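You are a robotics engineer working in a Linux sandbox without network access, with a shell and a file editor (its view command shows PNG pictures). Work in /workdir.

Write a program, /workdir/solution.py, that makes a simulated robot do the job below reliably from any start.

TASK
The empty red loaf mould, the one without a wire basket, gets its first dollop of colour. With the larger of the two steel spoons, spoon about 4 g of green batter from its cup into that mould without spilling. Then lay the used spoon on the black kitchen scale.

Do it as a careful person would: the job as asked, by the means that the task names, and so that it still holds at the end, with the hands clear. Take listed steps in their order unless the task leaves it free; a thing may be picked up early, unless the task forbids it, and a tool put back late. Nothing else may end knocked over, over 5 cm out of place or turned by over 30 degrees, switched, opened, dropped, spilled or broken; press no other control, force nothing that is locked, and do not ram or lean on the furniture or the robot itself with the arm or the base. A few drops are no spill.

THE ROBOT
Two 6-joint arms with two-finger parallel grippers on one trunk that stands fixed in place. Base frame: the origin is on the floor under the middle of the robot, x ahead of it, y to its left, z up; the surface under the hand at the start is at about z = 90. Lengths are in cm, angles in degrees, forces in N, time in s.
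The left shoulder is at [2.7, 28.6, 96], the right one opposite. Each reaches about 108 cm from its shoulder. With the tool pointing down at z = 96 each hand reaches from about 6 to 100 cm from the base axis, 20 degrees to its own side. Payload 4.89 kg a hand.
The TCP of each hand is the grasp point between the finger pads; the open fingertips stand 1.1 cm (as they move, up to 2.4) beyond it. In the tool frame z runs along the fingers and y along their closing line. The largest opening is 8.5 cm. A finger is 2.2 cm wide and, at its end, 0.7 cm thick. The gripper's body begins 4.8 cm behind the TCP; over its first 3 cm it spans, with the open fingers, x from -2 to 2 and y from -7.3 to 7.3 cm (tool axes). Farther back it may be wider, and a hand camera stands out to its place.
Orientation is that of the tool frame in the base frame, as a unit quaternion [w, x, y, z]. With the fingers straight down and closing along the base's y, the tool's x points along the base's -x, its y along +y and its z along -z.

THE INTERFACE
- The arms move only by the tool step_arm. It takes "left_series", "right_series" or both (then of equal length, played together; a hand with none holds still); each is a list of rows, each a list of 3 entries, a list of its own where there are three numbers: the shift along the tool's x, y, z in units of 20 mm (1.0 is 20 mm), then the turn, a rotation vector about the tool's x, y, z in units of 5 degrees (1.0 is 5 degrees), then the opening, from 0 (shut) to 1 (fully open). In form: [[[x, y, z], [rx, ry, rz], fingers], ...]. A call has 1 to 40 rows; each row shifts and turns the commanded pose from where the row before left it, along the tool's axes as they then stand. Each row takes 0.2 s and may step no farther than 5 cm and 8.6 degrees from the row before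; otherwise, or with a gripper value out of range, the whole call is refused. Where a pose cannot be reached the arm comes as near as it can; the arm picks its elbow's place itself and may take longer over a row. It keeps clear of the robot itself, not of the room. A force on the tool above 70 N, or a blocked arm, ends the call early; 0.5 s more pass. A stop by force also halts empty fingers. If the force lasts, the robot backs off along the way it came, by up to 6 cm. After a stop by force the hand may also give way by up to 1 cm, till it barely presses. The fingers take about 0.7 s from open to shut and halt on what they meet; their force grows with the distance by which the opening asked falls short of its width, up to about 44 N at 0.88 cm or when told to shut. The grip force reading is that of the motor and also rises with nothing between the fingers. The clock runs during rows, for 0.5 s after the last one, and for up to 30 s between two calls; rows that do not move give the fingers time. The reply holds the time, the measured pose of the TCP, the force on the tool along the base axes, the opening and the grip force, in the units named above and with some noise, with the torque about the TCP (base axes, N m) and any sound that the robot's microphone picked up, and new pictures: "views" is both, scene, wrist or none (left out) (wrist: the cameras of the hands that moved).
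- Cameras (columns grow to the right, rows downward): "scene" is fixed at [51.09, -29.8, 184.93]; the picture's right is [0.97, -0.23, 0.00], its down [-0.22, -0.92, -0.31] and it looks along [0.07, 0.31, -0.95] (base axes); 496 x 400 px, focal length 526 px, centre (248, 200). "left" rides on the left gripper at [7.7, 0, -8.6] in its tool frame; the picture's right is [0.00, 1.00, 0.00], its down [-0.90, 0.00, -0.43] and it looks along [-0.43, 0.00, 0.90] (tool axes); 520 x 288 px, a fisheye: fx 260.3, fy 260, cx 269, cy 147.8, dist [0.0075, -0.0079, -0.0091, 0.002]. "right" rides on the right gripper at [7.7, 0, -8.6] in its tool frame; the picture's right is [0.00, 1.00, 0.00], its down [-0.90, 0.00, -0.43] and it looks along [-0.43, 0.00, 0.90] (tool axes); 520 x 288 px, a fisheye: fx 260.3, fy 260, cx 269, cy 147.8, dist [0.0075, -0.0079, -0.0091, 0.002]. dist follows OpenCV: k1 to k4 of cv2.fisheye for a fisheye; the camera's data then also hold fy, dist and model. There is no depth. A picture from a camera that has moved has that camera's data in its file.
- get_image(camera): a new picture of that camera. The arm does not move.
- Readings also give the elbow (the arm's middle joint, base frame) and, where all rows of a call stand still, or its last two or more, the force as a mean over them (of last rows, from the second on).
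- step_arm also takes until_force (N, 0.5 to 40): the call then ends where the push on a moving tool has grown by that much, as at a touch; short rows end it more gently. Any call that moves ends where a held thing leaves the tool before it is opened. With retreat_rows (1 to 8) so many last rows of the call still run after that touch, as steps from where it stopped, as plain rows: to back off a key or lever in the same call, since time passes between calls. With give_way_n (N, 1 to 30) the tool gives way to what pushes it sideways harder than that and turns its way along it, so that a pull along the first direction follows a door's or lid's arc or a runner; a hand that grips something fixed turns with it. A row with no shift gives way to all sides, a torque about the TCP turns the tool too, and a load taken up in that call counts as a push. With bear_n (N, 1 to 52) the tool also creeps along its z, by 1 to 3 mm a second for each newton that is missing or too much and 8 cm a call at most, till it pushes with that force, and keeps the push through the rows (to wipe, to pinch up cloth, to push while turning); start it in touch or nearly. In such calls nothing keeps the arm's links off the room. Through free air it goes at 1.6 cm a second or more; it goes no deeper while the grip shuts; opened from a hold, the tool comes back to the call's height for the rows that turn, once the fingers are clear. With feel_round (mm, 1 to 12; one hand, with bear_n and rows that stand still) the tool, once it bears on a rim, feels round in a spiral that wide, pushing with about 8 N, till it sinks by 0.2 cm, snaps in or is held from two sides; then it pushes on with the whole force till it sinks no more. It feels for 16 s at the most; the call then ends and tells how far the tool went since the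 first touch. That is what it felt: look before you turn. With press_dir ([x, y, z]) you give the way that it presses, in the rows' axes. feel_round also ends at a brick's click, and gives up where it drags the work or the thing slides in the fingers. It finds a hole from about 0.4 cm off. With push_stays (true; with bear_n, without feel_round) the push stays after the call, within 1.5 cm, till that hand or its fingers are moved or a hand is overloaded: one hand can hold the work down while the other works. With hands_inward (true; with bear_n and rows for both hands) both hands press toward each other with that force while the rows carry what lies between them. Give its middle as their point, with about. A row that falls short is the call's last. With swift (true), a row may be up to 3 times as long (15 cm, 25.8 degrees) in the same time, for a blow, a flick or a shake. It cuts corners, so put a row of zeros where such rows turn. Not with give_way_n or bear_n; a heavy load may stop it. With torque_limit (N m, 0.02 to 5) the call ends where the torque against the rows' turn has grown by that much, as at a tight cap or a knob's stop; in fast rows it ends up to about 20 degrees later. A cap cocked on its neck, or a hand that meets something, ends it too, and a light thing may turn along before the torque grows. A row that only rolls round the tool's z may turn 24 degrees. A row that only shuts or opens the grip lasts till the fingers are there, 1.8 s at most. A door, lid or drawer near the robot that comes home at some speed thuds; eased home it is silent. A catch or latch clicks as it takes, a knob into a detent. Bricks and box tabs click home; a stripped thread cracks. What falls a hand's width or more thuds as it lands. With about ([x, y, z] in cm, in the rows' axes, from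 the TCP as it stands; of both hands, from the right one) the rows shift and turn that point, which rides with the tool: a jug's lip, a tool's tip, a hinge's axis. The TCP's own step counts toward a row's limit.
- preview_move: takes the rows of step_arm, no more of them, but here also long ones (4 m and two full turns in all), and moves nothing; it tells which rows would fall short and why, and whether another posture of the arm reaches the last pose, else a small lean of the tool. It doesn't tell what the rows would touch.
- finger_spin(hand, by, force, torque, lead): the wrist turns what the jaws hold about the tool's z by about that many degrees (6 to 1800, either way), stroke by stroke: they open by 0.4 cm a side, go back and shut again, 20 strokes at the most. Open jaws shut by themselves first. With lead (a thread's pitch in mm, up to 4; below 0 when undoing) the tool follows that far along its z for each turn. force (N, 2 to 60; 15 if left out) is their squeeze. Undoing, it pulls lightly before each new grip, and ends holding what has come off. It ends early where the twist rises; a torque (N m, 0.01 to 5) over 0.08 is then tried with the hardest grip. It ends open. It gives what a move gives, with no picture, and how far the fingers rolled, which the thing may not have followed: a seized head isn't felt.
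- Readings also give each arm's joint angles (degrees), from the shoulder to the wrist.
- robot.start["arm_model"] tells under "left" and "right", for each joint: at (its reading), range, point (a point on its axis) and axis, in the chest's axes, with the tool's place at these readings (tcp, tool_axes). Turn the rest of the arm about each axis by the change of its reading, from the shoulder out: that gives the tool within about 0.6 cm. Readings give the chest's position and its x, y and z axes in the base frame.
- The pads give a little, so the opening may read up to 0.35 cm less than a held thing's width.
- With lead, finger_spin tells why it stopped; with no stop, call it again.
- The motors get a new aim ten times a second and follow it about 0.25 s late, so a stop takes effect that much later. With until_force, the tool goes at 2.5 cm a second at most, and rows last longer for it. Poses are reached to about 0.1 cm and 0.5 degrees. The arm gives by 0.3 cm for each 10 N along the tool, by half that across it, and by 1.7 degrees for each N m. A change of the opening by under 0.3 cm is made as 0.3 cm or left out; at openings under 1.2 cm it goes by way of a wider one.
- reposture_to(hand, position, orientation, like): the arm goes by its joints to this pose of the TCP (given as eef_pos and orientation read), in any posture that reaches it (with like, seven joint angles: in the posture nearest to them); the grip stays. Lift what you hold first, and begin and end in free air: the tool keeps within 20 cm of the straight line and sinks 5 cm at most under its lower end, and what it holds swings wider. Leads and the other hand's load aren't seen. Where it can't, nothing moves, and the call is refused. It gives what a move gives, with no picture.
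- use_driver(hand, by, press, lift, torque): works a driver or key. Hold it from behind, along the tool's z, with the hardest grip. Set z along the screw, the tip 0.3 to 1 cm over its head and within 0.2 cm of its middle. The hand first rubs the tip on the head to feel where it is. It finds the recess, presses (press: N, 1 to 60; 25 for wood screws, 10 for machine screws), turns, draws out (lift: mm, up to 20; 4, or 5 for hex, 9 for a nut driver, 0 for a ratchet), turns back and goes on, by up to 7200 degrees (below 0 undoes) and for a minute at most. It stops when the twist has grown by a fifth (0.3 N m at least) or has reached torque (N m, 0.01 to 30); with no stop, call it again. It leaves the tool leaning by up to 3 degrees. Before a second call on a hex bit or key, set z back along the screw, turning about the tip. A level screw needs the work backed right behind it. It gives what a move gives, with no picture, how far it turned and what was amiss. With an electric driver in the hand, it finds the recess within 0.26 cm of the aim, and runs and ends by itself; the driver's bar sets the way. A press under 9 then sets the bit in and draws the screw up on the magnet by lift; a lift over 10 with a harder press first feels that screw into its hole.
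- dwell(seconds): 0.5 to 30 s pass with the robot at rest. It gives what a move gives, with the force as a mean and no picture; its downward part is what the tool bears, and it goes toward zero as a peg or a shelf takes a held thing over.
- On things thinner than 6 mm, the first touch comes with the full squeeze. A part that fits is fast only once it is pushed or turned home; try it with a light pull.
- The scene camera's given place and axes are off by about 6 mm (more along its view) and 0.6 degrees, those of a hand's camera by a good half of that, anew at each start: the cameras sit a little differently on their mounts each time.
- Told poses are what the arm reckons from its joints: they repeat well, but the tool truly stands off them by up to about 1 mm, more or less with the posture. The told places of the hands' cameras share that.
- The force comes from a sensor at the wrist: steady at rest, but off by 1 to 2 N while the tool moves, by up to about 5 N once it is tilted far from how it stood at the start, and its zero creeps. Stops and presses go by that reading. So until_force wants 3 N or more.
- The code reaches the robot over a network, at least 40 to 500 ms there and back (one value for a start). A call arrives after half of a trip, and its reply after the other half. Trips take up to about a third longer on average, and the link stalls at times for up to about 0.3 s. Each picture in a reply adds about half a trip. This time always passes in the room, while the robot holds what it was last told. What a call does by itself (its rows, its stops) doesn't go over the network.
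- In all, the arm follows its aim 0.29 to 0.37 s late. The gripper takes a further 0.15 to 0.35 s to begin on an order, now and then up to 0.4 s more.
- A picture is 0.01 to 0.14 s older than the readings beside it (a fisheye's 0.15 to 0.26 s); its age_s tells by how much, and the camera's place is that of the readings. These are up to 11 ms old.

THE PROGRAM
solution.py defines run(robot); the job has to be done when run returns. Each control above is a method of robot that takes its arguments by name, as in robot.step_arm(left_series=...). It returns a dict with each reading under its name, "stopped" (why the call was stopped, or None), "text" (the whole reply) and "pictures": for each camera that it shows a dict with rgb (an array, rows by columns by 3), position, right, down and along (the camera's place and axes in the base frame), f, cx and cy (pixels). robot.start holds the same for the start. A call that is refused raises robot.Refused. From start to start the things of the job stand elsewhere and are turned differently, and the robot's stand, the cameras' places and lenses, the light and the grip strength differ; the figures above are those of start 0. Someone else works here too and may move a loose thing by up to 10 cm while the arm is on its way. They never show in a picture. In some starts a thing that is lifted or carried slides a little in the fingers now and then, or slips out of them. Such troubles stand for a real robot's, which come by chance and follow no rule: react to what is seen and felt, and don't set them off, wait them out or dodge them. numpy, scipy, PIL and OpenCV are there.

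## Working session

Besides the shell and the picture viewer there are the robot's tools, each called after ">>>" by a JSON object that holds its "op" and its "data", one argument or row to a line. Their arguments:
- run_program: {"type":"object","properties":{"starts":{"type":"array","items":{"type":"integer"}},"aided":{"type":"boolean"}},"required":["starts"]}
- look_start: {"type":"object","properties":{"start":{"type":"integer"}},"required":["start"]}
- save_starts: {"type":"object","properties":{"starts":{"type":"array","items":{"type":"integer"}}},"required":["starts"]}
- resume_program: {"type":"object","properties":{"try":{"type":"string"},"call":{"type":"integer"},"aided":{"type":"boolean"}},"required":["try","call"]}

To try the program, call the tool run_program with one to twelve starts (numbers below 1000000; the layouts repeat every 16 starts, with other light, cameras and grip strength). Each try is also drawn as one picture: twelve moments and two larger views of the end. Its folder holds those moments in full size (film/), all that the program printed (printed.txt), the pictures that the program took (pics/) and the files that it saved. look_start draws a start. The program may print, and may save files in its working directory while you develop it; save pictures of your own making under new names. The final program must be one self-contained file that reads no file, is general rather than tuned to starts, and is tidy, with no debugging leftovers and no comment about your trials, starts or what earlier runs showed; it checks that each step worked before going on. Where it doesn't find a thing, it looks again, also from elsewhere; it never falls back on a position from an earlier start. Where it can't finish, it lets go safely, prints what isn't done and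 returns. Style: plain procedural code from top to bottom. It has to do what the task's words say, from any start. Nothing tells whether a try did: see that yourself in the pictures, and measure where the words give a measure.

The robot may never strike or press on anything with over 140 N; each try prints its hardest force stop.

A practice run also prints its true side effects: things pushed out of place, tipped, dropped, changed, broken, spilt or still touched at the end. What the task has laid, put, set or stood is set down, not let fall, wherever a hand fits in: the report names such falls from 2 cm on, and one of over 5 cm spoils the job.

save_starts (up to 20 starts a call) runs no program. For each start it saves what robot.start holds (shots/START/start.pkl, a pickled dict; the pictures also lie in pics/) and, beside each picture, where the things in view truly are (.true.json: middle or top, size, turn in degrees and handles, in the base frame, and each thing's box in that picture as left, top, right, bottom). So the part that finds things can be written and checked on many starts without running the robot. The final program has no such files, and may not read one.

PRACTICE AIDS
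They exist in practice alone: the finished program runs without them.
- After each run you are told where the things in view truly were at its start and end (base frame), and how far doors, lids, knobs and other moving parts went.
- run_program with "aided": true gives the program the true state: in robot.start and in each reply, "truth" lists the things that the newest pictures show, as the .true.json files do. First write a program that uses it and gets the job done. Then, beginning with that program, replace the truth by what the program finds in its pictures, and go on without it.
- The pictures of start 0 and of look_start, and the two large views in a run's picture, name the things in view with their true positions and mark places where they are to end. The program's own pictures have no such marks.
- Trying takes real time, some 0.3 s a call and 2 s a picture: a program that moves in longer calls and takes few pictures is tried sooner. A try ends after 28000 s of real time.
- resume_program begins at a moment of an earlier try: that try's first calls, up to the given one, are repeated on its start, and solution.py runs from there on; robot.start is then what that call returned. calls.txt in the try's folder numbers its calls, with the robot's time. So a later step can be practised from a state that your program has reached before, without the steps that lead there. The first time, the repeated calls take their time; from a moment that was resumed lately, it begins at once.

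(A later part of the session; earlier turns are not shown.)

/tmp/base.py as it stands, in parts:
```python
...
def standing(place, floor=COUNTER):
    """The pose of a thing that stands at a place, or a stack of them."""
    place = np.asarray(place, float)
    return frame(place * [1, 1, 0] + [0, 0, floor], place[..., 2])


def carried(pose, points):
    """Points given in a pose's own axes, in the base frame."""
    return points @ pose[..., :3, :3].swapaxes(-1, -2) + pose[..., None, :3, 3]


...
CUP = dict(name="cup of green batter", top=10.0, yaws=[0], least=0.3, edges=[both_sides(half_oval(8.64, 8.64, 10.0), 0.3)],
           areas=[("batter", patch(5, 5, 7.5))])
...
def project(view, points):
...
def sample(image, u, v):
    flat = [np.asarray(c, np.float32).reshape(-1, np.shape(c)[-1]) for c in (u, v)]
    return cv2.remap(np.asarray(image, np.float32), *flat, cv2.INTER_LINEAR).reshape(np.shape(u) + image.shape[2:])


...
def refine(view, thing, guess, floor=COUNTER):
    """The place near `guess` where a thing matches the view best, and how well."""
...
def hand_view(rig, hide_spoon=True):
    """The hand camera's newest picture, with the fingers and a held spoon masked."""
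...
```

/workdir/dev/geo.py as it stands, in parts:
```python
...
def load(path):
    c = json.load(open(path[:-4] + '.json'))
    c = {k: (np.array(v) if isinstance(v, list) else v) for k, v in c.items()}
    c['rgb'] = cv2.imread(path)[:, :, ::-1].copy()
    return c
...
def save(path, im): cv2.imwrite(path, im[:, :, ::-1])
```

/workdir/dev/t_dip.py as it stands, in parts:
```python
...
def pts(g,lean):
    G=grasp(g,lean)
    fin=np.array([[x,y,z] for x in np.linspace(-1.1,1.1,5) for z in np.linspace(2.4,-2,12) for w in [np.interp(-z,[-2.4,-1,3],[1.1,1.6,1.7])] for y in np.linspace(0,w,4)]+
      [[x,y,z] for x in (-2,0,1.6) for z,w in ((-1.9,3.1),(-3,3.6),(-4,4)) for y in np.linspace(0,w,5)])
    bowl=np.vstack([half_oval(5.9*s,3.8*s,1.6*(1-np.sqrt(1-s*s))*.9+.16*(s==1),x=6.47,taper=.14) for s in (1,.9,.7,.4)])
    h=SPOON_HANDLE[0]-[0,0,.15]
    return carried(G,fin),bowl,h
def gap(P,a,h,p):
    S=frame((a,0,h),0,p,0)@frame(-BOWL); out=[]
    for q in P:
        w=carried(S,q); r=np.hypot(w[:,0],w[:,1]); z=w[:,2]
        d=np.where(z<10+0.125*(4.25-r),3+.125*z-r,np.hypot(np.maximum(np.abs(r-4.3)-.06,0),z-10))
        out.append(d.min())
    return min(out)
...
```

```bash
cd /workdir; for s in 3 0 13 19; do echo "== $s"; grep -E "hold|load|near cup" runs/019_start$s/log.txt | cut -c1-200; done; ls runs/019_start0 runs/019_start0/pics | head -80; cat dev/v_dump.py
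```

```text
== 3
hold t 41.7 True [ 0.12  0.01  0.08  0.04  1.65 -2.94] 0.71 open 0.68 centre err [ 0.35 -0.16  0.07] tilt 8 est 4
hold t 46.2 True [-0.2   0.09 -0.07  0.05 -2.91 -5.69] 0.84 open 0.68 centre err [ 0.11  0.02 -0.17] tilt 5 est 5
near cup of green batter [72.16  9.88  0.  ] 0.96 err [ 0.16 -0.12] 0.0 tilt 0
hold t 55.2 True [-0.16  0.01 -0.07  0.05 -1.81 -0.89] 0.73 open 0.68 centre err [ 0.1  -0.09 -0.14] tilt 4 est 5
load 2.27 0.80
hold t 57.1 True [-0.12  0.   -0.06  0.05 -1.18 -1.25] 0.76 open 0.68 centre err [ 0.15 -0.05 -0.17] tilt 7 est 1
near cup of green batter [72.18  9.89  0.  ] 0.96 err [ 0.18 -0.11] 0.0 tilt 0
hold t 66.0 True [-0.17  0.02  0.08  0.05 -0.68 -1.36] 0.70 open 0.68 centre err [ 0.13 -0.08  0.03] tilt 7 est 1
load 0.00 0.18
hold t 68.0 True [-0.15 -0.    0.09  0.09 -0.91 -2.74] 0.72 open 0.68 centre err [ 0.13 -0.03  0.  ] tilt 7 est 1
near cup of green batter [72.19  9.86  0.  ] 0.96 err [ 0.19 -0.14] 0.0 tilt 0
hold t 77.1 True [-0.07  0.1  -0.01  0.06  0.08 -4.28] 0.72 open 0.68 centre err [ 0.22 -0.12 -0.11] tilt 6 est 2
load 1.46 0.52
hold t 78.8 True [-0.09  0.07 -0.   -0.05 -0.29 -4.61] 0.79 open 0.68 centre err [ 0.18 -0.07 -0.08] tilt 4 est 1
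near cup of green batter [72.16  9.87  0.  ] 0.96 err [ 0.16 -0.13] 0.0 tilt 0
hold t 87.8 True [-0.1   0.07  0.01  0.04 -0.38 -3.24] 0.69 open 0.68 centre err [ 0.19 -0.12 -0.08] tilt 3 est 1
load 2.86 0.73
hold t 92.1 True [-0.03  0.04  0.04  0.04  0.56 -4.15] 0.87 open 0.68 centre err [ 0.13 -0.17  0.04] tilt 5 est 1
== 0
hold t 111.0 True [ -0.03   0.27  -0.05  -0.06  -1.48 -12.16] 0.69 open 0.64 centre err [ 0.15  0.21 -0.09] tilt 11 est 12
hold t 115.6 True [-0.02  0.01 -0.07  0.1   0.03 -4.13] 0.57 open 0.64 centre err [-0.02  0.09  0.01] tilt 2 est 8
near cup of green batter [ 60.61 -10.12   0.  ] 0.97 err [ 0.11 -0.02] 0.0 tilt 0
hold t 125.0 True [ 0.06  0.18  0.04  0.17 -0.28 -9.92] 0.72 open 0.64 centre err [0.06 0.08 0.12] tilt 7 est 6
load 1.71 0.63
hold t 127.1 True [ 0.29  0.01 -0.14  0.08  2.66 -4.74] 0.72 open 0.64 centre err [ 0.1  -0.16 -0.03] tilt 2 est 6
near cup of green batter [ 60.62 -10.11   0.  ] 0.97 err [ 0.12 -0.01] 0.0 tilt 0
hold t 136.6 True [ 0.47 -0.12 -0.22 -0.    5.29 -2.88] 0.67 open 0.64 centre err [ 0.04 -0.34  0.03] tilt 7 est 3
load 4.60 0.71
hold t 138.5 True [ 0.03  0.08 -0.06 -0.02  0.97 -8.15] 0.74 open 0.64 centre err [ 0.03  0.05 -0.05] tilt 9 est 7
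near cup of green batter [ 60.61 -10.08   0.  ] 0.97 err [0.11 0.02] 0.0 tilt 0
hold t 147.7 True [ 0.25 -0.02 -0.17 -0.05  3.4  -4.63] 0.69 open 0.64 centre err [ 0.06 -0.15 -0.05] tilt 3 est 4
load 0.00 0.45
hold t 149.6 True [ 0.    0.03  0.01  0.01  5.34 -3.98] 0.61 open 0.64 centre err [-0.05  0.17  0.16] tilt 7 est 2
near cup of green batter [ 60.63 -10.03   0.  ] 0.96 err [0.13 0.07] 0.0 tilt 0
hold t 158.9 True [ 0.03 -0.02 -0.04 -0.17  4.23  1.73] 0.66 open 0.64 centre err [-0.01  0.09  0.03] tilt 9 est 5
load 2.09 0.60
hold t 162.8 True [ 0.12  0.11  0.05  0.03  1.18 -9.29] 0.86 open 0.64 centre err [0.05 0.02 0.14] tilt 13 est 11
== 13
hold t 43.0 True [-0.15 -0.04  0.19  0.06 -1.36 -1.34] 0.43 open 0.64 centre err [ 0.07 -0.14  0.2 ] tilt 3 est 2
hold t 47.1 True [-0.21 -0.13  0.05 -0.16 -2.39  3.83] 0.80 open 0.64 centre err [-0.06 -0.13  0.13] tilt 4 est 5
near cup of green batter [66.4  11.74  0.  ] 0.84 err [ 0.3  -0.36] 0.0 tilt 0
hold t 56.2 True [-0.24 -0.06  0.05 -0.1  -2.28 -0.32] 0.74 open 0.64 centre err [ 0.05 -0.09  0.12] tilt 3 est 4
load 0.00 0.42
hold t 58.1 True [-0.13 -0.05  0.08 -0.01 -1.42 -1.7 ] 0.76 open 0.64 centre err [ 0.07 -0.21  0.19] tilt 4 est 2
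near cup of green batter [66.23 11.8   0.  ] 0.83 err [ 0.13 -0.3 ] 0.0 tilt 0
hold t 67.3 True [-0.13 -0.16  0.06 -0.06 -1.42  4.24] 0.71 open 0.64 centre err [ 0.03 -0.21  0.18] tilt 4 est 6
load 4.18 0.53
hold t 69.4 True [-0.04 -0.03  0.07 -0.01 -0.4  -1.63] 0.67 open 0.64 centre err [ 0.11 -0.2   0.14] tilt 2 est 6
near cup of green batter [66.24 11.8   0.  ] 0.81 err [ 0.14 -0.3 ] 0.0 tilt 0
hold t 78.4 True [-0.2  -0.07  0.02 -0.27 -2.06  1.36] 0.82 open 0.64 centre err [ 0.06 -0.11  0.07] tilt 5 est 3
load 0.00 0.41
hold t 80.3 True [-0.18 -0.05  0.07 -0.13 -1.5   0.59] 0.78 open 0.64 centre err [ 0.   -0.17  0.17] tilt 2 est 1
near cup of green batter [66.26 11.81  0.  ] 0.81 err [ 0.16 -0.29] 0.0 tilt 0
hold t 89.4 True [-0.16 -0.13 -0.04 -0.07 -2.13  3.47] 0.73 open 0.64 centre err [-0.   -0.23  0.03] tilt 3 est 3
load 0.00 0.45
hold t 94.2 True [-0.09 -0.05 -0.   -0.03 -1.41  0.77] 0.76 open 0.64 centre err [-0.   -0.22  0.13] tilt 2 est 3
== 19
hold t 50.3 True [-0.03 -0.11 -0.04 -0.01 -0.5   3.41] 0.44 open 0.64 centre err [-0.27 -0.1  -0.11] tilt 9 est 3
hold t 55.0 True [-0.12 -0.18 -0.14 -0.03 -2.48  8.35] 0.66 open 0.64 centre err [-0.29  0.04 -0.3 ] tilt 5 est 5
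near cup of green batter [71.72  9.94  0.  ] 0.89 err [-0.28 -0.06] 0.0 tilt 0
hold t 64.3 True [-0.02 -0.16 -0.12 -0.1  -1.15  5.84] 0.64 open 0.64 centre err [-0.28  0.01 -0.13] tilt 3 est 3
load 1.20 0.52
hold t 66.2 True [ 0.   -0.17 -0.06 -0.05 -0.95  6.38] 0.62 open 0.64 centre err [-0.26 -0.06 -0.18] tilt 3 est 0
near cup of green batter [71.87  9.91  0.  ] 0.92 err [-0.13 -0.09] 0.0 tilt 0
hold t 75.4 True [-0.01 -0.2  -0.09  0.19 -0.81  5.74] 0.63 open 0.64 centre err [-0.27 -0.07 -0.19] tilt 3 est 1
load 0.00 0.37
hold t 77.5 True [-0.04 -0.22 -0.11 -0.04 -1.31  8.09] 0.60 open 0.64 centre err [-0.27 -0.06 -0.18] tilt 3 est 3
near cup of green batter [71.71  9.97  0.  ] 0.91 err [-0.29 -0.03] 0.0 tilt 0
hold t 86.6 True [ 0.47  0.02 -0.2   0.08  3.76 -0.91] 0.63 open 0.64 centre err [ 0.15 -0.33 -0.15] tilt 1 est 10
load 0.00 0.26
hold t 89.2 True [-0.05 -0.2  -0.06 -0.03 -0.81  8.5 ] 0.58 open 0.64 centre err [-0.27 -0.04 -0.18] tilt 10 est 10
near cup of green batter [71.68  9.96  0.  ] 0.88 err [-0.32 -0.04] 0.0 tilt 0
hold t 98.5 True [-0.03 -0.15  0.    0.08 -0.12  6.2 ] 0.63 open 0.64 centre err [-0.31 -0.04 -0.09] tilt 1 est 2
load 0.00 0.29
hold t 103.0 True [ 0.07 -0.11 -0.15 -0.04 -0.89  1.73] 0.81 open 0.64 centre err [-0.2   0.   -0.26] tilt 2 est 5
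runs/019_start0:
calls.txt
d01_find_scale.pkl
d02_find_mould.pkl
d03_find_batter.pkl
d04_find_spoon.pkl
d05_near_spoon.pkl
d06_find_spoon.pkl
d07_find_spoon.pkl
d08_near_spoon.pkl
d09_find_spoon.pkl
d10_near_spoon.pkl
d11_hold.pkl
d12_hold.pkl
d13_near_batter.pkl
d14_hold.pkl
d15_load.pkl
d16_hold.pkl
d17_near_batter.pkl
d18_hold.pkl
d19_load.pkl
d20_hold.pkl
d21_near_batter.pkl
d22_hold.pkl
d23_load.pkl
d24_hold.pkl
d25_near_batter.pkl
d26_hold.pkl
d27_load.pkl
d28_hold.pkl
d29_near_scale.pkl
d30_find_spoon.pkl
film
film.png
log.txt
pics
printed.txt
solution.py

runs/019_start0/pics:
000_left.json
000_left.png
000_right.json
000_right.png
000_scene.json
000_scene.png
002_scene.json
002_scene.png
003_left.json
003_left.png
005_scene.json
005_scene.png
006_left.json
006_left.png
008_scene.json
008_scene.png
009_left.json
009_left.png
010_scene.json
010_scene.png
011_left.json
011_left.png
013_scene.json
013_scene.png
016_left.json
016_left.png
020_left.json
020_left.png
022_left.json
022_left.png
023_scene.json
023_scene.png
026_left.json
026_left.png
041_left.json
041_left.png
044_left.json
044_left.png
050_left.json
050_left.png
import sys, pickle
sys.path.insert(0,'dev'); import geo
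exec(open('/tmp/base.py').read())
np.set_printoptions(precision=2, suppress=True, linewidth=200)
TH={'spoon':(SPOON,'spoon',0),'batter':(CUP,'cup of green batter',0),'mould':(MOULD,'empty loaf mould',0),'scale':(SCALE,'kitchen scale',90)}
out=[]
for f in sys.argv[1:]:
    rig=pickle.load(open(f,'rb')); v=hand_view(rig)
    th,n,a=TH.get(f.split('_')[-1][:-4],TH['spoon'])
    t=next(t for t in rig['now']['truth'] if t['name']==n)
    pl,sc=refine(v,th,[*t['centre'][:2],t['yaw']+a]); P=standing(pl)[None]
    print(f,'%.2f'%sc,[edge_score(v,e,P).round(2) for e in th['edges']],[(k,area_share(v,k,p,P).round(2)) for k,p in th['areas']])
    im=np.clip(v['rgb'],0,255); im[v['valid']==0]=im[v['valid']==0]*[1,1,.6]+[0,0,70]; im=cv2.resize(np.clip(im,0,255).astype(np.uint8),None,fx=1.5,fy=1.5)
    for e in th['edges']:
        for u,w in zip(*project(v,carried(P[0],e[0][::2]))): cv2.circle(im,(int(u*1.5+.5),int(w*1.5+.5)),0,(255,0,0),1)
    cv2.putText(im,f[9:],(3,15),0,.5,(255,255,0)); out.append(im)
geo.save('v/a.png',np.vstack([np.hstack(out[i:i+2]) for i in range(0,len(out),2)]))
```

View /workdir/runs/019_start0/film.png

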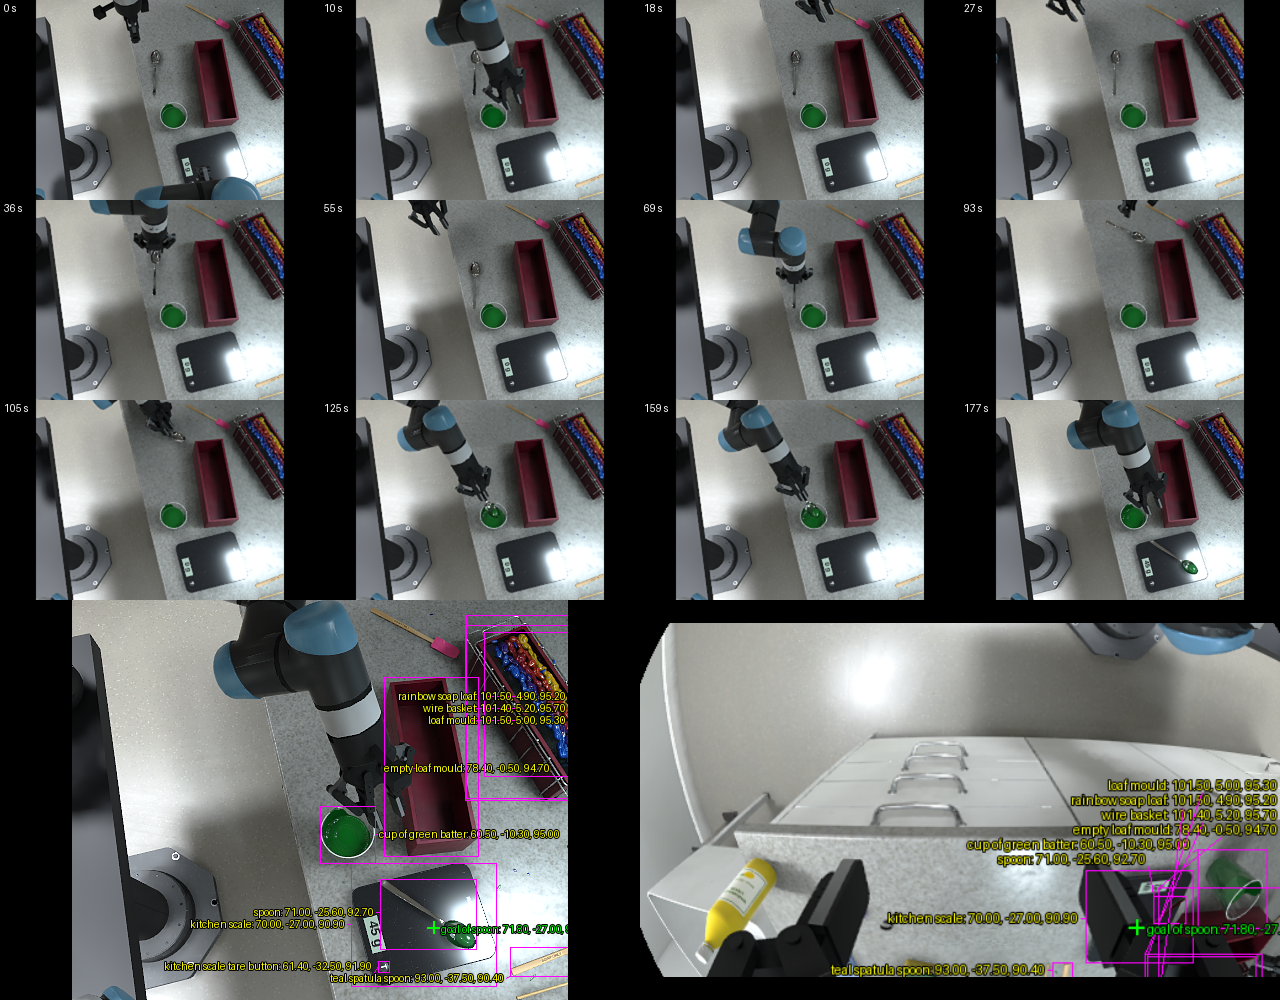

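```bash
cd /workdir; cat > dev/v_loads.py <<'E'
import sys,pickle,glob,numpy as np,cv2
sys.path.insert(0,'dev'); import geo
rows=[]
for d in sys.argv[1:]:
    ims=[]
    for f in sorted(glob.glob(f'runs/{d}/d*_load.pkl'))[:4]:
        rig=pickle.load(open(f,'rb')); im=rig['now']['pictures']['left']['rgb']
        ims.append(cv2.resize(im[20:170,194:344],None,fx=1.6,fy=1.6,interpolation=cv2.INTER_CUBIC))
    while len(ims)<4: ims.append(ims[0]*0)
    f=sorted(glob.glob(f'runs/{d}/d*_find_spoon.pkl'))[-1]
    im=pickle.load(open(f,'rb'))['now']['pictures']['left']['rgb']
    ims.append(cv2.resize(im[20:260,120:420],(300,240)))
    r=np.hstack(ims); cv2.putText(r,d,(3,15),0,.5,(255,255,0)); rows.append(r)
geo.save('v/a.png',np.vstack(rows))
E
python3 dev/v_loads.py 019_start0 019_start3 019_start9 019_start13 019_start7
```

```text
(no output)
```

View /workdir/v/a.png

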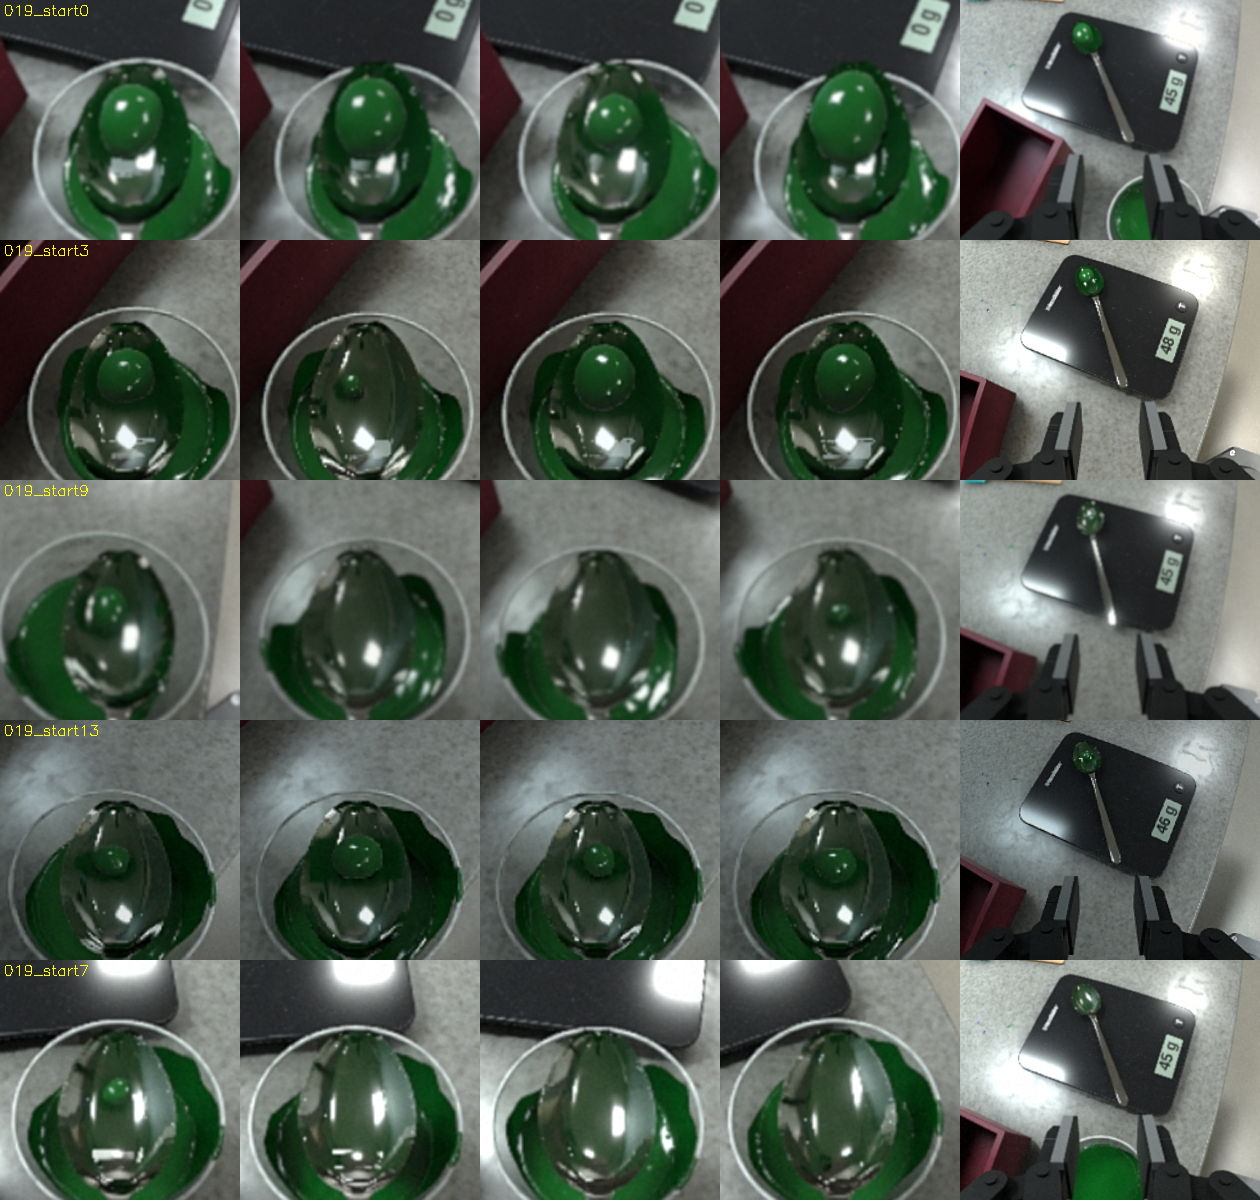

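```bash
cd /workdir; grep -n -A4 "^OVER_CUP" old/v2/p3_job.py; grep -n "SLANTED =" old/v2/p2_move.py; grep -n -A8 "def ways_at_cup" old/v2/p3_job.py;  grep -n -A14 "def scoop" old/v2/p3_job.py; cat dev/t_dip.py; for r in 017 018; do grep -n -A3 "^DIP" runs/${r}_start3/solution.py; done; grep -h "load\|holds" runs/01[1-8]*/printed.txt | cut -c1-200 | head -70
```

```text
103:OVER_CUP = (5, -1.0, 13.5, 0, 0)
104-DIP = [(8, -1.0, 13.0, 50, 0), (5, 0.8, 5.6, 50, 0), (2, 0.8, 5.6, 50, 0), (3, 0.5, 8.7, 32, 0)]
105-OVER_MOULD = (6, 0, 13.7, 0, 0)
106-POUR = [(6, 0, 8.7, 25, 0), (12, -0.8, 7.4, 45, 80), (15, -0.8, 7.4, 45, 80), (12, 0, 8.7, 25, 0)]
107-
11:SLANTED = grasp(GRIP_AT, 40)
140:def ways_at_cup(rig, keys):
141-    cup = rig["places"][CUP["name"]]
142-    for rise in (0, 0.5, 1.0, 1.5):
143-        for turn in (0, 12, -12):
144-            yield standing([*cup[:2], working_yaw(rig, cup) + turn], COUNTER + rise), [OVER_CUP, *keys, OVER_CUP]
145-
146-
147-def ways_to_pour(rig):
148-    mould = standing(rig["places"][MOULD["name"]])
164:def scoop(rig):
165-    """Fills the bowl and lets the excess run back into the cup; the steeper the tilt, the less stays on the spoon."""
166-    grams, tilt = 0.0, 30.0
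167-    for attempt in range(8):
168-        drain = [(4, -1.0, 12.5, tilt, 0), (10, -1.0, 12.5, tilt, 0)]
169-        move(rig, hover_over(rig, CUP, ways_at_cup, DIP + drain if grams < WANTED_GRAMS else drain), look=True)
170-        measure_hold(rig)
171-        grams = measure_load(rig)
172-        if abs(grams - WANTED_GRAMS) < 0.55 + 0.1 * attempt:
173-            print(f"The spoon holds about {grams:.1f} g of batter.")
174-            return
175-        tilt = np.clip(tilt + np.clip(4 * (grams - WANTED_GRAMS), -7, 5), 12, 48)
176-    raise Unfinished("the spoon does not bring up the right amount of batter")
177-
178-
exec(open('/tmp/base.py').read())
import sys
def pts(g,lean):
    G=grasp(g,lean)
    fin=np.array([[x,y,z] for x in np.linspace(-1.1,1.1,5) for z in np.linspace(2.4,-2,12) for w in [np.interp(-z,[-2.4,-1,3],[1.1,1.6,1.7])] for y in np.linspace(0,w,4)]+
      [[x,y,z] for x in (-2,0,1.6) for z,w in ((-1.9,3.1),(-3,3.6),(-4,4)) for y in np.linspace(0,w,5)])
    bowl=np.vstack([half_oval(5.9*s,3.8*s,1.6*(1-np.sqrt(1-s*s))*.9+.16*(s==1),x=6.47,taper=.14) for s in (1,.9,.7,.4)])
    h=SPOON_HANDLE[0]-[0,0,.15]
    return carried(G,fin),bowl,h
def gap(P,a,h,p):
    S=frame((a,0,h),0,p,0)@frame(-BOWL); out=[]
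    for q in P:
        w=carried(S,q); r=np.hypot(w[:,0],w[:,1]); z=w[:,2]
        d=np.where(z<10+0.125*(4.25-r),3+.125*z-r,np.hypot(np.maximum(np.abs(r-4.3)-.06,0),z-10))
        out.append(d.min())
    return min(out)
if __name__=='__main__':
  for g,lean in ((1.9,40),(1.9,33)):
    P=pts(g,lean); print(g,lean)
    for h in (5.6,6.2,6.8,7.4,8,8.6,9.2,10,11):
        row=[]
        for p in (25,30,35,40,45,50,55,60,65):
            A=np.arange(-1.5,2,.1); c=[gap(P,a,h,p) for a in A]; i=np.argmax(c); row.append('%5.2f@%4.1f'%(c[i],A[i]))
        print('%4.1f'%h,' '.join(row))
655:DIPS = [[(6, -0.3, 12.0, 40, 0), (3, 0.4, 8.6, pitch - 6, 0), (2, 0.95, 6.8, pitch, 0), (1, 0.95, 5.6, pitch, 0),
656-         (2, 0.95, 5.6, pitch, 0), (1, 0.9, 7.0, pitch - 3, 0), (2, 0.3, 8.4, 43, 0), (2, -0.4, 9.7, 30, 0)] for pitch in (60, 53)]
657-OVER_MOULD = (6, 0, 13.7, 0, 0)
658-POUR = [(6, 0, 8.7, 25, 0), (12, -0.8, 7.4, 45, 80), (15, -0.8, 7.4, 45, 80), (12, 0, 8.7, 25, 0)]
657:DIPS = [[(6, -0.3, 12.0, 40, 0), (3, 0.4, 8.6, pitch - 6, 0), (2, 0.95, 6.8, pitch, 0), (1, 0.95, 5.6, pitch, 0),
658-         (2, 0.95, 5.6, pitch, 0), (1, 0.9, 7.0, pitch - 3, 0), (2, 0.3, 8.4, 43, 0), (2, -0.4, 9.7, 30, 0)] for pitch in (60, 53)]
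659-OVER_MOULD = (6, 0, 13.7, 0, 0)
660-POUR = [(6, 0, 8.7, 25, 0), (12, -0.8, 7.4, 45, 80), (15, -0.8, 7.4, 45, 80), (12, 0, 8.7, 25, 0)]
load 4.17; load 0.00; 
load 0.00; load 0.00; Setback: a pose is out of reach
load 1.40; load 8.75; load 3.34; load 0.00; 
load 2.75; load 5.42; load 5.36; load 2.92; load 4.80; load 0.00; 
load 3.38; load 5.35; load 2.36; load 6.24; load 3.51; load 0.00; 
load 2.24; load 5.68; load 5.39; load 2.89; load 3.23; load 0.00; 
load 6.50; load 6.00; load 5.21; load 2.08; load 4.84; The spoon holds about 4.8 g of batter.
load 0.00; The batter is in the mould and the spoon lies on the scale.
load 0.00; load 0.00; load 0.00; load 0.00; Giving up: the arm has no room to work with the spoon
load 1.94; load 0.00; load 0.00; load 0.00; load 0.00; load 0.00; load 0.00; load 0.00; Giving up: the spoon does not bring up the right amount of batter
load 4.90; load 3.88; The spoon holds about 3.9 g of batter.
load 0.00; Setback: the spoon has slipped out of the fingers
load 6.32; load 5.40; load 4.11; The spoon holds about 4.1 g of batter.
load 0.00; The batter is in the mould and the spoon lies on the scale.
load 6.58; load 4.79; load 3.83; The spoon holds about 3.8 g of batter.
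load 0.00; The batter is in the mould and the spoon lies on the scale.
load 5.73; load 3.64; The spoon holds about 3.6 g of batter.
load 6.54; load 6.41; load 6.67; load 3.28; The spoon holds about 3.3 g of batter.
load 0.00; Setback: the spoon did not come to rest where it should
load 5.11; load 5.11; load 4.78; load 3.84; The spoon holds about 3.8 g of batter.
load 0.00; The batter is in the mould and the spoon lies on the scale.
load 5.02; load 5.60; load 4.11; The spoon holds about 4.1 g of batter.
load 0.00; Setback: the spoon did not come to rest where it should
load 5.40; load 4.62; The spoon holds about 4.6 g of batter.
load 0.00; The batter is in the mould and the spoon lies on the scale.
tilt 22 load 0.00; tilt 30 load 0.00; tilt 36 load 1.21; tilt 41 load 0.00; tilt 38 load 0.00; The batter is in the mould and the spoon lies on the scale.
tilt 22 load 0.00; tilt 30 load 0.00; tilt 36 load 0.00; tilt 41 load 2.29; tilt 25 load 0.00; The batter is in the mould and the spoon lies on the scale.
tilt 22 load 0.00; tilt 30 load 0.00; tilt 36 load 0.00; tilt 41 load 2.04; tilt 38 load 0.00; The batter is in the mould and the spoon lies on the scale.
tilt 22 load 0.91; tilt 30 load 0.00; tilt 36 load 0.00; tilt 41 load 1.71; tilt 38 load 0.00; The batter is in the mould and the spoon lies on the scale.
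tilt 22 load 0.98; tilt 30 load 0.00; tilt 36 load 0.00; tilt 41 load 0.00; tilt 25 load 0.00; The batter is in the mould and the spoon lies on the scale.
tilt 22 load 0.00; tilt 30 load 0.00; tilt 36 load 0.00; tilt 41 load 1.49; tilt 33 load 0.00; Setback: the hand fell short of its aim
tilt 22 load 1.95; tilt 30 load 0.00; Giving up: the arm has no room to work with the spoon
tilt 22 load 0.00; tilt 30 load 0.00; tilt 36 load 0.00; tilt 41 load 0.89; tilt 25 load 0.00; The batter is in the mould and the spoon lies on the scale.
```

```bash
cd /workdir; grep -n "GRIP_AT =" old/v2/p1_see.py; for d in runs/015_* runs/016_*; do echo "$d: $(tr '\n' '|' < $d/printed.txt | cut -c1-420)"; done; grep -h "^hold" runs/015_start44/log.txt runs/015_start38/log.txt | cut -c1-150
```

```text
20:GRIP_AT = -2.6  # where the handle is gripped, from the middle of the spoon
runs/015_start18: load 6.50; load 6.00; load 5.21; load 2.08; load 4.84; The spoon holds about 4.8 g of batter.|load 0.00; The batter is in the mould and the spoon lies on the scale.|
runs/015_start24: FAKE cup of green batter [1.3 7.7 0. ]|load 0.00; load 0.00; load 0.00; load 0.00; Giving up: the arm has no room to work with the spoon|While letting go: the arm has no room to work with the spoon|While letting go: a pose is out of reach|Not done: spooning the batter into the mould.|Not done: laying the spoon on the scale.|
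runs/015_start29: Setback: the spoon has slipped out of the fingers|FAKE kitchen scale [ 7.4  2.7 -1.2]|Setback: the spoon has slipped out of the fingers|load 1.94; load 0.00; load 0.00; load 0.00; load 0.00; load 0.00; load 0.00; load 0.00; Giving up: the spoon does not bring up the right amount of batter|Not done: spooning the batter into the mould.|
runs/015_start32: load 4.90; load 3.88; The spoon holds about 3.9 g of batter.|load 0.00; Setback: the spoon has slipped out of the fingers|The batter is in the mould and the spoon lies on the scale.|
runs/015_start33: Setback: the spoon has slipped out of the fingers|load 6.32; load 5.40; load 4.11; The spoon holds about 4.1 g of batter.|load 0.00; The batter is in the mould and the spoon lies on the scale.|
runs/015_start36: FAKE cup of green batter [3.4 9.2 0. ]|load 6.58; load 4.79; load 3.83; The spoon holds about 3.8 g of batter.|load 0.00; The batter is in the mould and the spoon lies on the scale.|
runs/015_start38: FAKE empty mould [-0.4  9.9  2.9]|Setback: the spoon has slipped out of the fingers|Setback: the spoon has slipped out of the fingers|load 5.73; load 3.64; The spoon holds about 3.6 g of batter.|Setback: the spoon has slipped out of the fingers|Setback: the hand fell short of its aim|Setback: the hand fell short of its aim|Setback: the hand fell short of its aim|Setback: the hand fell short of its aim|Setback: the ha
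runs/015_start39: Setback: the spoon is no longer where it was seen|load 6.54; load 6.41; load 6.67; load 3.28; The spoon holds about 3.3 g of batter.|load 0.00; Setback: the spoon did not come to rest where it should|Setback: the spoon has slipped out of the fingers|The batter is in the mould and the spoon lies on the scale.|
runs/015_start42: FAKE cup of green batter [-1.1  6.7  0. ]|load 5.11; load 5.11; load 4.78; load 3.84; The spoon holds about 3.8 g of batter.|load 0.00; The batter is in the mould and the spoon lies on the scale.|
runs/015_start44: load 5.02; load 5.60; load 4.11; The spoon holds about 4.1 g of batter.|load 0.00; Setback: the spoon did not come to rest where it should|The batter is in the mould and the spoon lies on the scale.|
runs/015_start47: Giving up: the large spoon was not found|Not done: spooning the batter into the mould.|Not done: laying the spoon on the scale.|
runs/015_start5: Setback: the spoon has slipped out of the fingers|FAKE kitchen scale [4.7 6.8 6.6]|Setback: the spoon has slipped out of the fingers|Setback: the spoon has slipped out of the fingers|Setback: the spoon has slipped out of the fingers|load 5.40; load 4.62; The spoon holds about 4.6 g of batter.|load 0.00; The batter is in the mould and the spoon lies on the scale.|
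runs/016_start24: 
runs/016_start29: 
runs/016_start32: 
runs/016_start33: 
runs/016_start39: 
runs/016_start5: 
hold t 98.7 True [-0.06 -0.18  0.    0.73 -1.13  1.45] 0.68 open 1.04 centre err [-0.35 -0.03 -0.06] tilt 5 est 2
hold t 102.9 True [-0.15 -0.13 -0.07  0.43 -1.71  6.89] 0.67 open 1.04 centre err [-0.28  0.21 -0.06] tilt 5 est 6
hold t 112.6 True [-0.16 -0.16 -0.03  0.33 -1.23  4.77] 0.54 open 1.04 centre err [-0.33  0.16  0.03] tilt 3 est 2
hold t 115.0 True [ 0.22 -0.32  0.02  1.43  0.66  2.25] 0.57 open 1.04 centre err [-0.22 -0.18 -0.09] tilt 1 est 3
hold t 121.9 True [ 0.31 -0.36 -0.08  1.01  0.55 -1.21] 0.59 open 1.04 centre err [-0.17 -0.33 -0.14] tilt 3 est 3
hold t 124.3 True [ 0.33 -0.28 -0.01  0.93  1.31  2.32] 0.67 open 1.04 centre err [-0.1  -0.25 -0.12] tilt 6 est 3
hold t 132.2 True [ 0.1  -0.18 -0.12  0.7   4.81  5.03] 0.54 open 1.0 centre err [-0.15 -0.21 -0.08] tilt 4 est 5
hold t 136.4 True [-0.69 -0.22 -0.03  0.76  9.83  0.64] 0.58 open 0.96 centre err [-0.2  -0.02  0.16] tilt 5 est 7
hold t 149.8 True [-1.47 -0.29  0.02  0.53 12.18  3.38] 0.54 open 0.92 centre err [-0.44  0.19  0.18] tilt 5 est 4
hold t 154.5 True [-1.27 -0.22 -0.08  0.1  14.4  -0.2 ] 0.69 open 0.92 centre err [-0.28  0.07  0.05] tilt 1 est 4
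hold t 165.8 True [-1.8  -0.15 -0.15 -0.26 10.07  4.88] 0.63 open 0.88 centre err [-0.36  0.08  0.04] tilt 5 est 7
hold t 85.2 True [ 0.04 -0.29 -0.05  1.64 -0.06  4.48] 0.70 open 1.01 centre err [-0.2  -0.25 -0.02] tilt 6 est 4
hold t 129.5 True [ 0.37 -0.05 -0.13  0.2   2.51 32.1 ] 0.56 open 1.01 centre err [ 0.13 -0.36 -0.16] tilt 18 est 32
hold t 157.8 True [ 0.62 -0.03 -0.16  0.61  3.51 25.93] 0.45 open 1.01 centre err [ 0.4  -0.48 -0.34] tilt 18 est 26
hold t 186.5 True [ 0.31  0.01 -0.09  0.45  1.99 28.91] 0.50 open 1.01 centre err [ 0.24 -0.3  -0.19] tilt 18 est 28
hold t 214.8 True [ 0.1  -0.23  0.11  0.8   0.19  2.29] 0.65 open 1.04 centre err [-0.17 -0.16  0.14] tilt 4 est 2
hold t 219.0 True [ 0.07 -0.29 -0.03  1.11 -0.49  1.41] 0.67 open 1.04 centre err [-0.31 -0.12 -0.04] tilt 2 est 1
hold t 228.5 True [-1.54 -0.25 -0.34  0.13  9.41  0.78] 0.55 open 0.87 centre err [-0.23 -0.09  0.05] tilt 11 est 10
hold t 231.3 True [-1.4  -0.14  0.09 -0.01 12.28 10.12] 0.46 open 0.87 centre err [-0.17 -0.07  0.33] tilt 3 est 10
hold t 238.3 True [-1.74 -0.09 -0.   -0.33 14.15  8.89] 0.48 open 0.84 centre err [-0.08 -0.07  0.25] tilt 7 est 2
hold t 241.4 True [-2.23 -0.21  0.02  0.5  15.35  5.96] 0.56 open 0.8 centre err [-0.25 -0.04  0.33] tilt 6 est 3
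```

```bash
cd /workdir; cat dev/p1_see.py dev/p2_move.py dev/p3_job.py > /tmp/base.py; cat > dev/t_dip2.py <<'E'
exec(open('/tmp/base.py').read())
exec(open('dev/t_dip.py').read().split("if __name__")[0].split("import sys")[1])
def pts2(g,lean,up):
    P=pts(g,lean); return P[0]+[0,0,up],P[1],P[2]
for g,lean,up in ((2.1,40,0),(2.1,40,.5),(2.1,25,0.5),(2.1,55,.3),(1.4,40,0),(1.4,40,.4),(0.7,40,0),(0.7,40,0.3),(0,40,0),(-1,40,0),(-2,40,0),(-4,40,0)):
    P=pts2(g,lean,up); row=[]
    for h in (5.0,5.6,6.2,6.8,7.4,8,8.6,9.2):
        for p in range(10,75):
            A=np.arange(-1.5,2,.1); c=[gap(P,a,h,p) for a in A]; i=np.argmax(c)
            if c[i]>0.3: row.append('%d@%4.1f'%(p,A[i])); break
        else: row.append('-------')
    print(g,lean,up,' '.join(row))
E
python3 dev/t_dip2.py
```

```text
2.1 40 0 50@ 1.1 47@ 1.0 45@ 1.1 43@ 1.1 41@ 1.1 39@ 1.1 30@-1.0 21@-1.0
2.1 40 0.5 50@ 1.1 47@ 1.0 43@ 0.9 39@ 0.9 36@ 1.0 34@ 1.0 26@-0.4 17@-0.3
2.1 25 0.5 50@ 1.1 47@ 1.0 43@ 0.9 39@ 1.0 38@ 1.0 35@ 1.0 28@ 0.7 19@-1.1
2.1 55 0.3 50@ 1.1 47@ 1.0 44@ 1.0 41@ 1.0 38@ 1.0 35@ 1.0 27@-0.4 19@-1.1
1.4 40 0 52@ 1.2 50@ 1.2 49@ 1.2 48@ 1.2 42@ 0.8 34@-0.5 25@-0.3 19@-0.2
1.4 40 0.4 50@ 1.1 47@ 1.1 46@ 1.1 44@ 1.1 39@ 0.7 31@ 0.0 23@ 0.2 16@ 0.3
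0.7 40 0 55@ 1.3 53@ 1.3 50@ 1.0 44@ 0.7 37@ 0.5 29@ 0.3 22@ 0.5 17@ 0.5
0.7 40 0.3 52@ 1.2 52@ 1.2 48@ 0.9 42@ 0.6 35@ 0.9 28@ 0.8 21@ 0.8 15@ 0.8
0 40 0 56@ 1.3 51@ 1.2 45@ 1.1 39@ 0.9 33@ 0.9 28@ 0.8 21@ 0.8 15@ 0.8
-1 40 0 51@ 1.0 47@ 1.0 43@ 0.9 38@ 0.9 33@ 0.9 28@ 0.8 21@ 0.8 15@ 0.8
-2 40 0 50@ 1.1 47@ 1.0 43@ 0.9 38@ 0.9 33@ 0.9 28@ 0.8 21@ 0.8 15@ 0.8
-4 40 0 50@ 1.1 47@ 1.0 43@ 0.9 38@ 0.9 33@ 0.9 28@ 0.8 21@ 0.8 15@ 0.8
```

```bash
cd /workdir; cat > dev/t_level.py <<'E'
import sys, pickle, glob
sys.path.insert(0,'dev'); import geo
exec(open('/tmp/base.py').read())
out=[]
for d in sorted(glob.glob('runs/01[5-9]_*'))+sorted(glob.glob('runs/012_*')):
    fs=sorted(glob.glob(d+'/d*_find_batter.pkl'))
    if not fs: continue
    rig=pickle.load(open(fs[0],'rb')); rig.setdefault('camera_shift',np.zeros(3))
    try: v=hand_view(rig)
    except Exception as e: print(d,e); continue
    t=next((t for t in rig['now']['truth'] if t['name']=='cup of green batter'),None)
    if not t: continue
    pl,sc=refine(v,CUP,[*t['centre'][:2],0]); P=standing(pl)
    g=v['kinds']['green']; res=[]
    a=np.linspace(0,2*np.pi,60)
    # far side of the surface: where green ends
    c=v['position']; toward=np.arctan2(pl[1]-c[1],pl[0]-c[0]); a=toward+np.linspace(-.9,.9,30)
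    Z=np.arange(4,9,.05)
    for z in Z:
        r=3+.125*z; res.append(sample(g,*project(v,carried(P,np.c_[r*np.cos(a),r*np.sin(a),0*a+z]))).mean())
    res=np.array(res); z=Z[np.argmin(np.abs(res-.5*res.max()))]
    print(d,int(d.split('start')[1])%16,'level %.2f'%z, 'view incl %.0f'%np.degrees(np.arctan2(np.hypot(*(pl[:2]-c[:2])),c[2]-96)), {k:t[k] for k in t if k not in('name','centre','yaw','box','tilt')})
E
python3 dev/t_level.py | cut -c1-170
```

```text
runs/015_start18 2 level 7.40 view incl 25 {'size': [8.8, 8.6, 10.0], 'foot_top_z': [90.0, 100.0]}
runs/015_start24 8 level 7.50 view incl 50 {'size': [8.8, 8.6, 10.0], 'foot_top_z': [90.0, 100.0]}
runs/015_start29 13 level 6.90 view incl 23 {'size': [8.8, 8.6, 10.0], 'foot_top_z': [90.0, 100.0]}
runs/015_start32 0 level 7.70 view incl 24 {'size': [8.8, 8.6, 10.0], 'foot_top_z': [90.0, 100.0]}
runs/015_start33 1 level 8.95 view incl 23 {'size': [8.8, 8.6, 10.0], 'foot_top_z': [90.0, 100.0]}
runs/015_start36 4 level 8.95 view incl 52 {'size': [8.8, 8.6, 10.0], 'foot_top_z': [90.0, 100.0]}
runs/015_start38 6 level 7.35 view incl 25 {'size': [8.8, 8.6, 10.0], 'foot_top_z': [90.0, 100.0]}
runs/015_start39 7 level 6.80 view incl 25 {'size': [8.8, 8.6, 10.0], 'foot_top_z': [90.0, 100.0]}
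runs/015_start42 10 level 7.45 view incl 23 {'size': [8.8, 8.6, 10.0], 'foot_top_z': [90.0, 100.0]}
runs/015_start44 12 level 6.60 view incl 25 {'size': [8.8, 8.6, 10.0], 'foot_top_z': [90.0, 100.0]}
runs/015_start47 15 level 6.75 view incl 24 {'size': [8.8, 8.6, 10.0], 'foot_top_z': [90.0, 100.0]}
runs/015_start5 5 level 6.50 view incl 25 {'size': [8.8, 8.6, 10.0], 'foot_top_z': [90.0, 100.0]}
runs/018_start0 0 level 7.40 view incl 26 {'size': [8.8, 8.6, 10.0], 'foot_top_z': [90.0, 100.0]}
runs/018_start13 13 level 7.50 view incl 23 {'size': [8.8, 8.6, 10.0], 'foot_top_z': [90.0, 100.0]}
runs/018_start19 3 level 6.70 view incl 51 {'size': [8.8, 8.6, 10.0], 'foot_top_z': [90.0, 100.0]}
runs/018_start25 9 level 6.90 view incl 24 {'size': [8.8, 8.6, 10.0], 'foot_top_z': [90.0, 100.0]}
runs/018_start3 3 level 7.35 view incl 23 {'size': [8.8, 8.6, 10.0], 'foot_top_z': [90.0, 100.0]}
runs/018_start47 15 level 6.75 view incl 24 {'size': [8.8, 8.6, 10.0], 'foot_top_z': [90.0, 100.0]}
runs/018_start7 7 level 6.75 view incl 24 {'size': [8.8, 8.6, 10.0], 'foot_top_z': [90.0, 100.0]}
runs/018_start9 9 level 6.70 view incl 24 {'size': [8.8, 8.6, 10.0], 'foot_top_z': [90.0, 100.0]}
runs/019_start0 0 level 7.40 view incl 26 {'size': [8.8, 8.6, 10.0], 'foot_top_z': [90.0, 100.0]}
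runs/019_start13 13 level 7.50 view incl 24 {'size': [8.8, 8.6, 10.0], 'foot_top_z': [90.0, 100.0]}
runs/019_start19 3 level 6.75 view incl 51 {'size': [8.8, 8.6, 10.0], 'foot_top_z': [90.0, 100.0]}
runs/019_start25 9 level 6.95 view incl 24 {'size': [8.8, 8.6, 10.0], 'foot_top_z': [90.0, 100.0]}
runs/019_start3 3 level 6.95 view incl 23 {'size': [8.8, 8.6, 10.0], 'foot_top_z': [90.0, 100.0]}
runs/019_start47 15 level 6.75 view incl 24 {'size': [8.8, 8.6, 10.0], 'foot_top_z': [90.0, 100.0]}
runs/019_start7 7 level 6.75 view incl 24 {'size': [8.8, 8.6, 10.0], 'foot_top_z': [90.0, 100.0]}
runs/019_start9 9 level 6.75 view incl 24 {'size': [8.8, 8.6, 10.0], 'foot_top_z': [90.0, 100.0]}
runs/012_start16 0 level 7.40 view incl 23 {'size': [8.8, 8.6, 10.0], 'foot_top_z': [90.0, 100.0]}
runs/012_start18 2 level 6.80 view incl 25 {'size': [8.8, 8.6, 10.0], 'foot_top_z': [90.0, 100.0]}
runs/012_start21 5 level 8.95 view incl 43 {'size': [8.8, 8.6, 10.0], 'foot_top_z': [90.0, 100.0]}
runs/012_start24 8 level 7.55 view incl 50 {'size': [8.8, 8.6, 10.0], 'foot_top_z': [90.0, 100.0]}
runs/012_start27 11 level 7.70 view incl 24 {'size': [8.8, 8.6, 10.0], 'foot_top_z': [90.0, 100.0]}
runs/012_start29 13 level 6.95 view incl 23 {'size': [8.8, 8.6, 10.0], 'foot_top_z': [90.0, 100.0]}
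```

```bash
cd /workdir; cat > dev/v_level.py <<'E'
import sys, pickle, glob
sys.path.insert(0,'dev'); import geo
exec(open('/tmp/base.py').read())
out=[]
for d in ['019_start0','019_start3','019_start19','019_start7','019_start9','019_start25','019_start13','015_start29','015_start24','015_start18','015_start44','015_start32']:
    fs=sorted(glob.glob('runs/'+d+'/d*_find_batter.pkl'))
    rig=pickle.load(open(fs[0],'rb')); v=hand_view(rig)
    t=next((t for t in rig['now']['truth'] if t['name']=='cup of green batter'),None)
    pl,sc=refine(v,CUP,[*t['centre'][:2],0]); P=standing(pl)
    u0,v0=project(v,carried(P,np.array([[0,0,7.]]))); u0=int(u0[0])-50; v0=max(int(v0[0])-50,0); Z=3
    im=cv2.resize(np.clip(v['rgb'][v0:v0+100,u0:u0+100]*1.3,0,255).astype(np.uint8),(300,300),interpolation=cv2.INTER_CUBIC)
    a=np.linspace(0,2*np.pi,30)
    for z,c in ((6.2,(255,0,0)),(10,(0,0,255))):
        r=3+.125*z
        for u,w in zip(*project(v,carried(P,np.c_[r*np.cos(a),r*np.sin(a),0*a+z]))): cv2.circle(im,(int((u-u0+.5)*Z),int((w-v0+.5)*Z)),1,c,-1)
    cv2.putText(im,d,(3,15),0,.5,(255,255,0)); out.append(im)
geo.save('v/a.png',np.vstack([np.hstack(out[i:i+4]) for i in range(0,len(out),4)]))
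E
python3 dev/v_level.py
```

```text
(no output)
```

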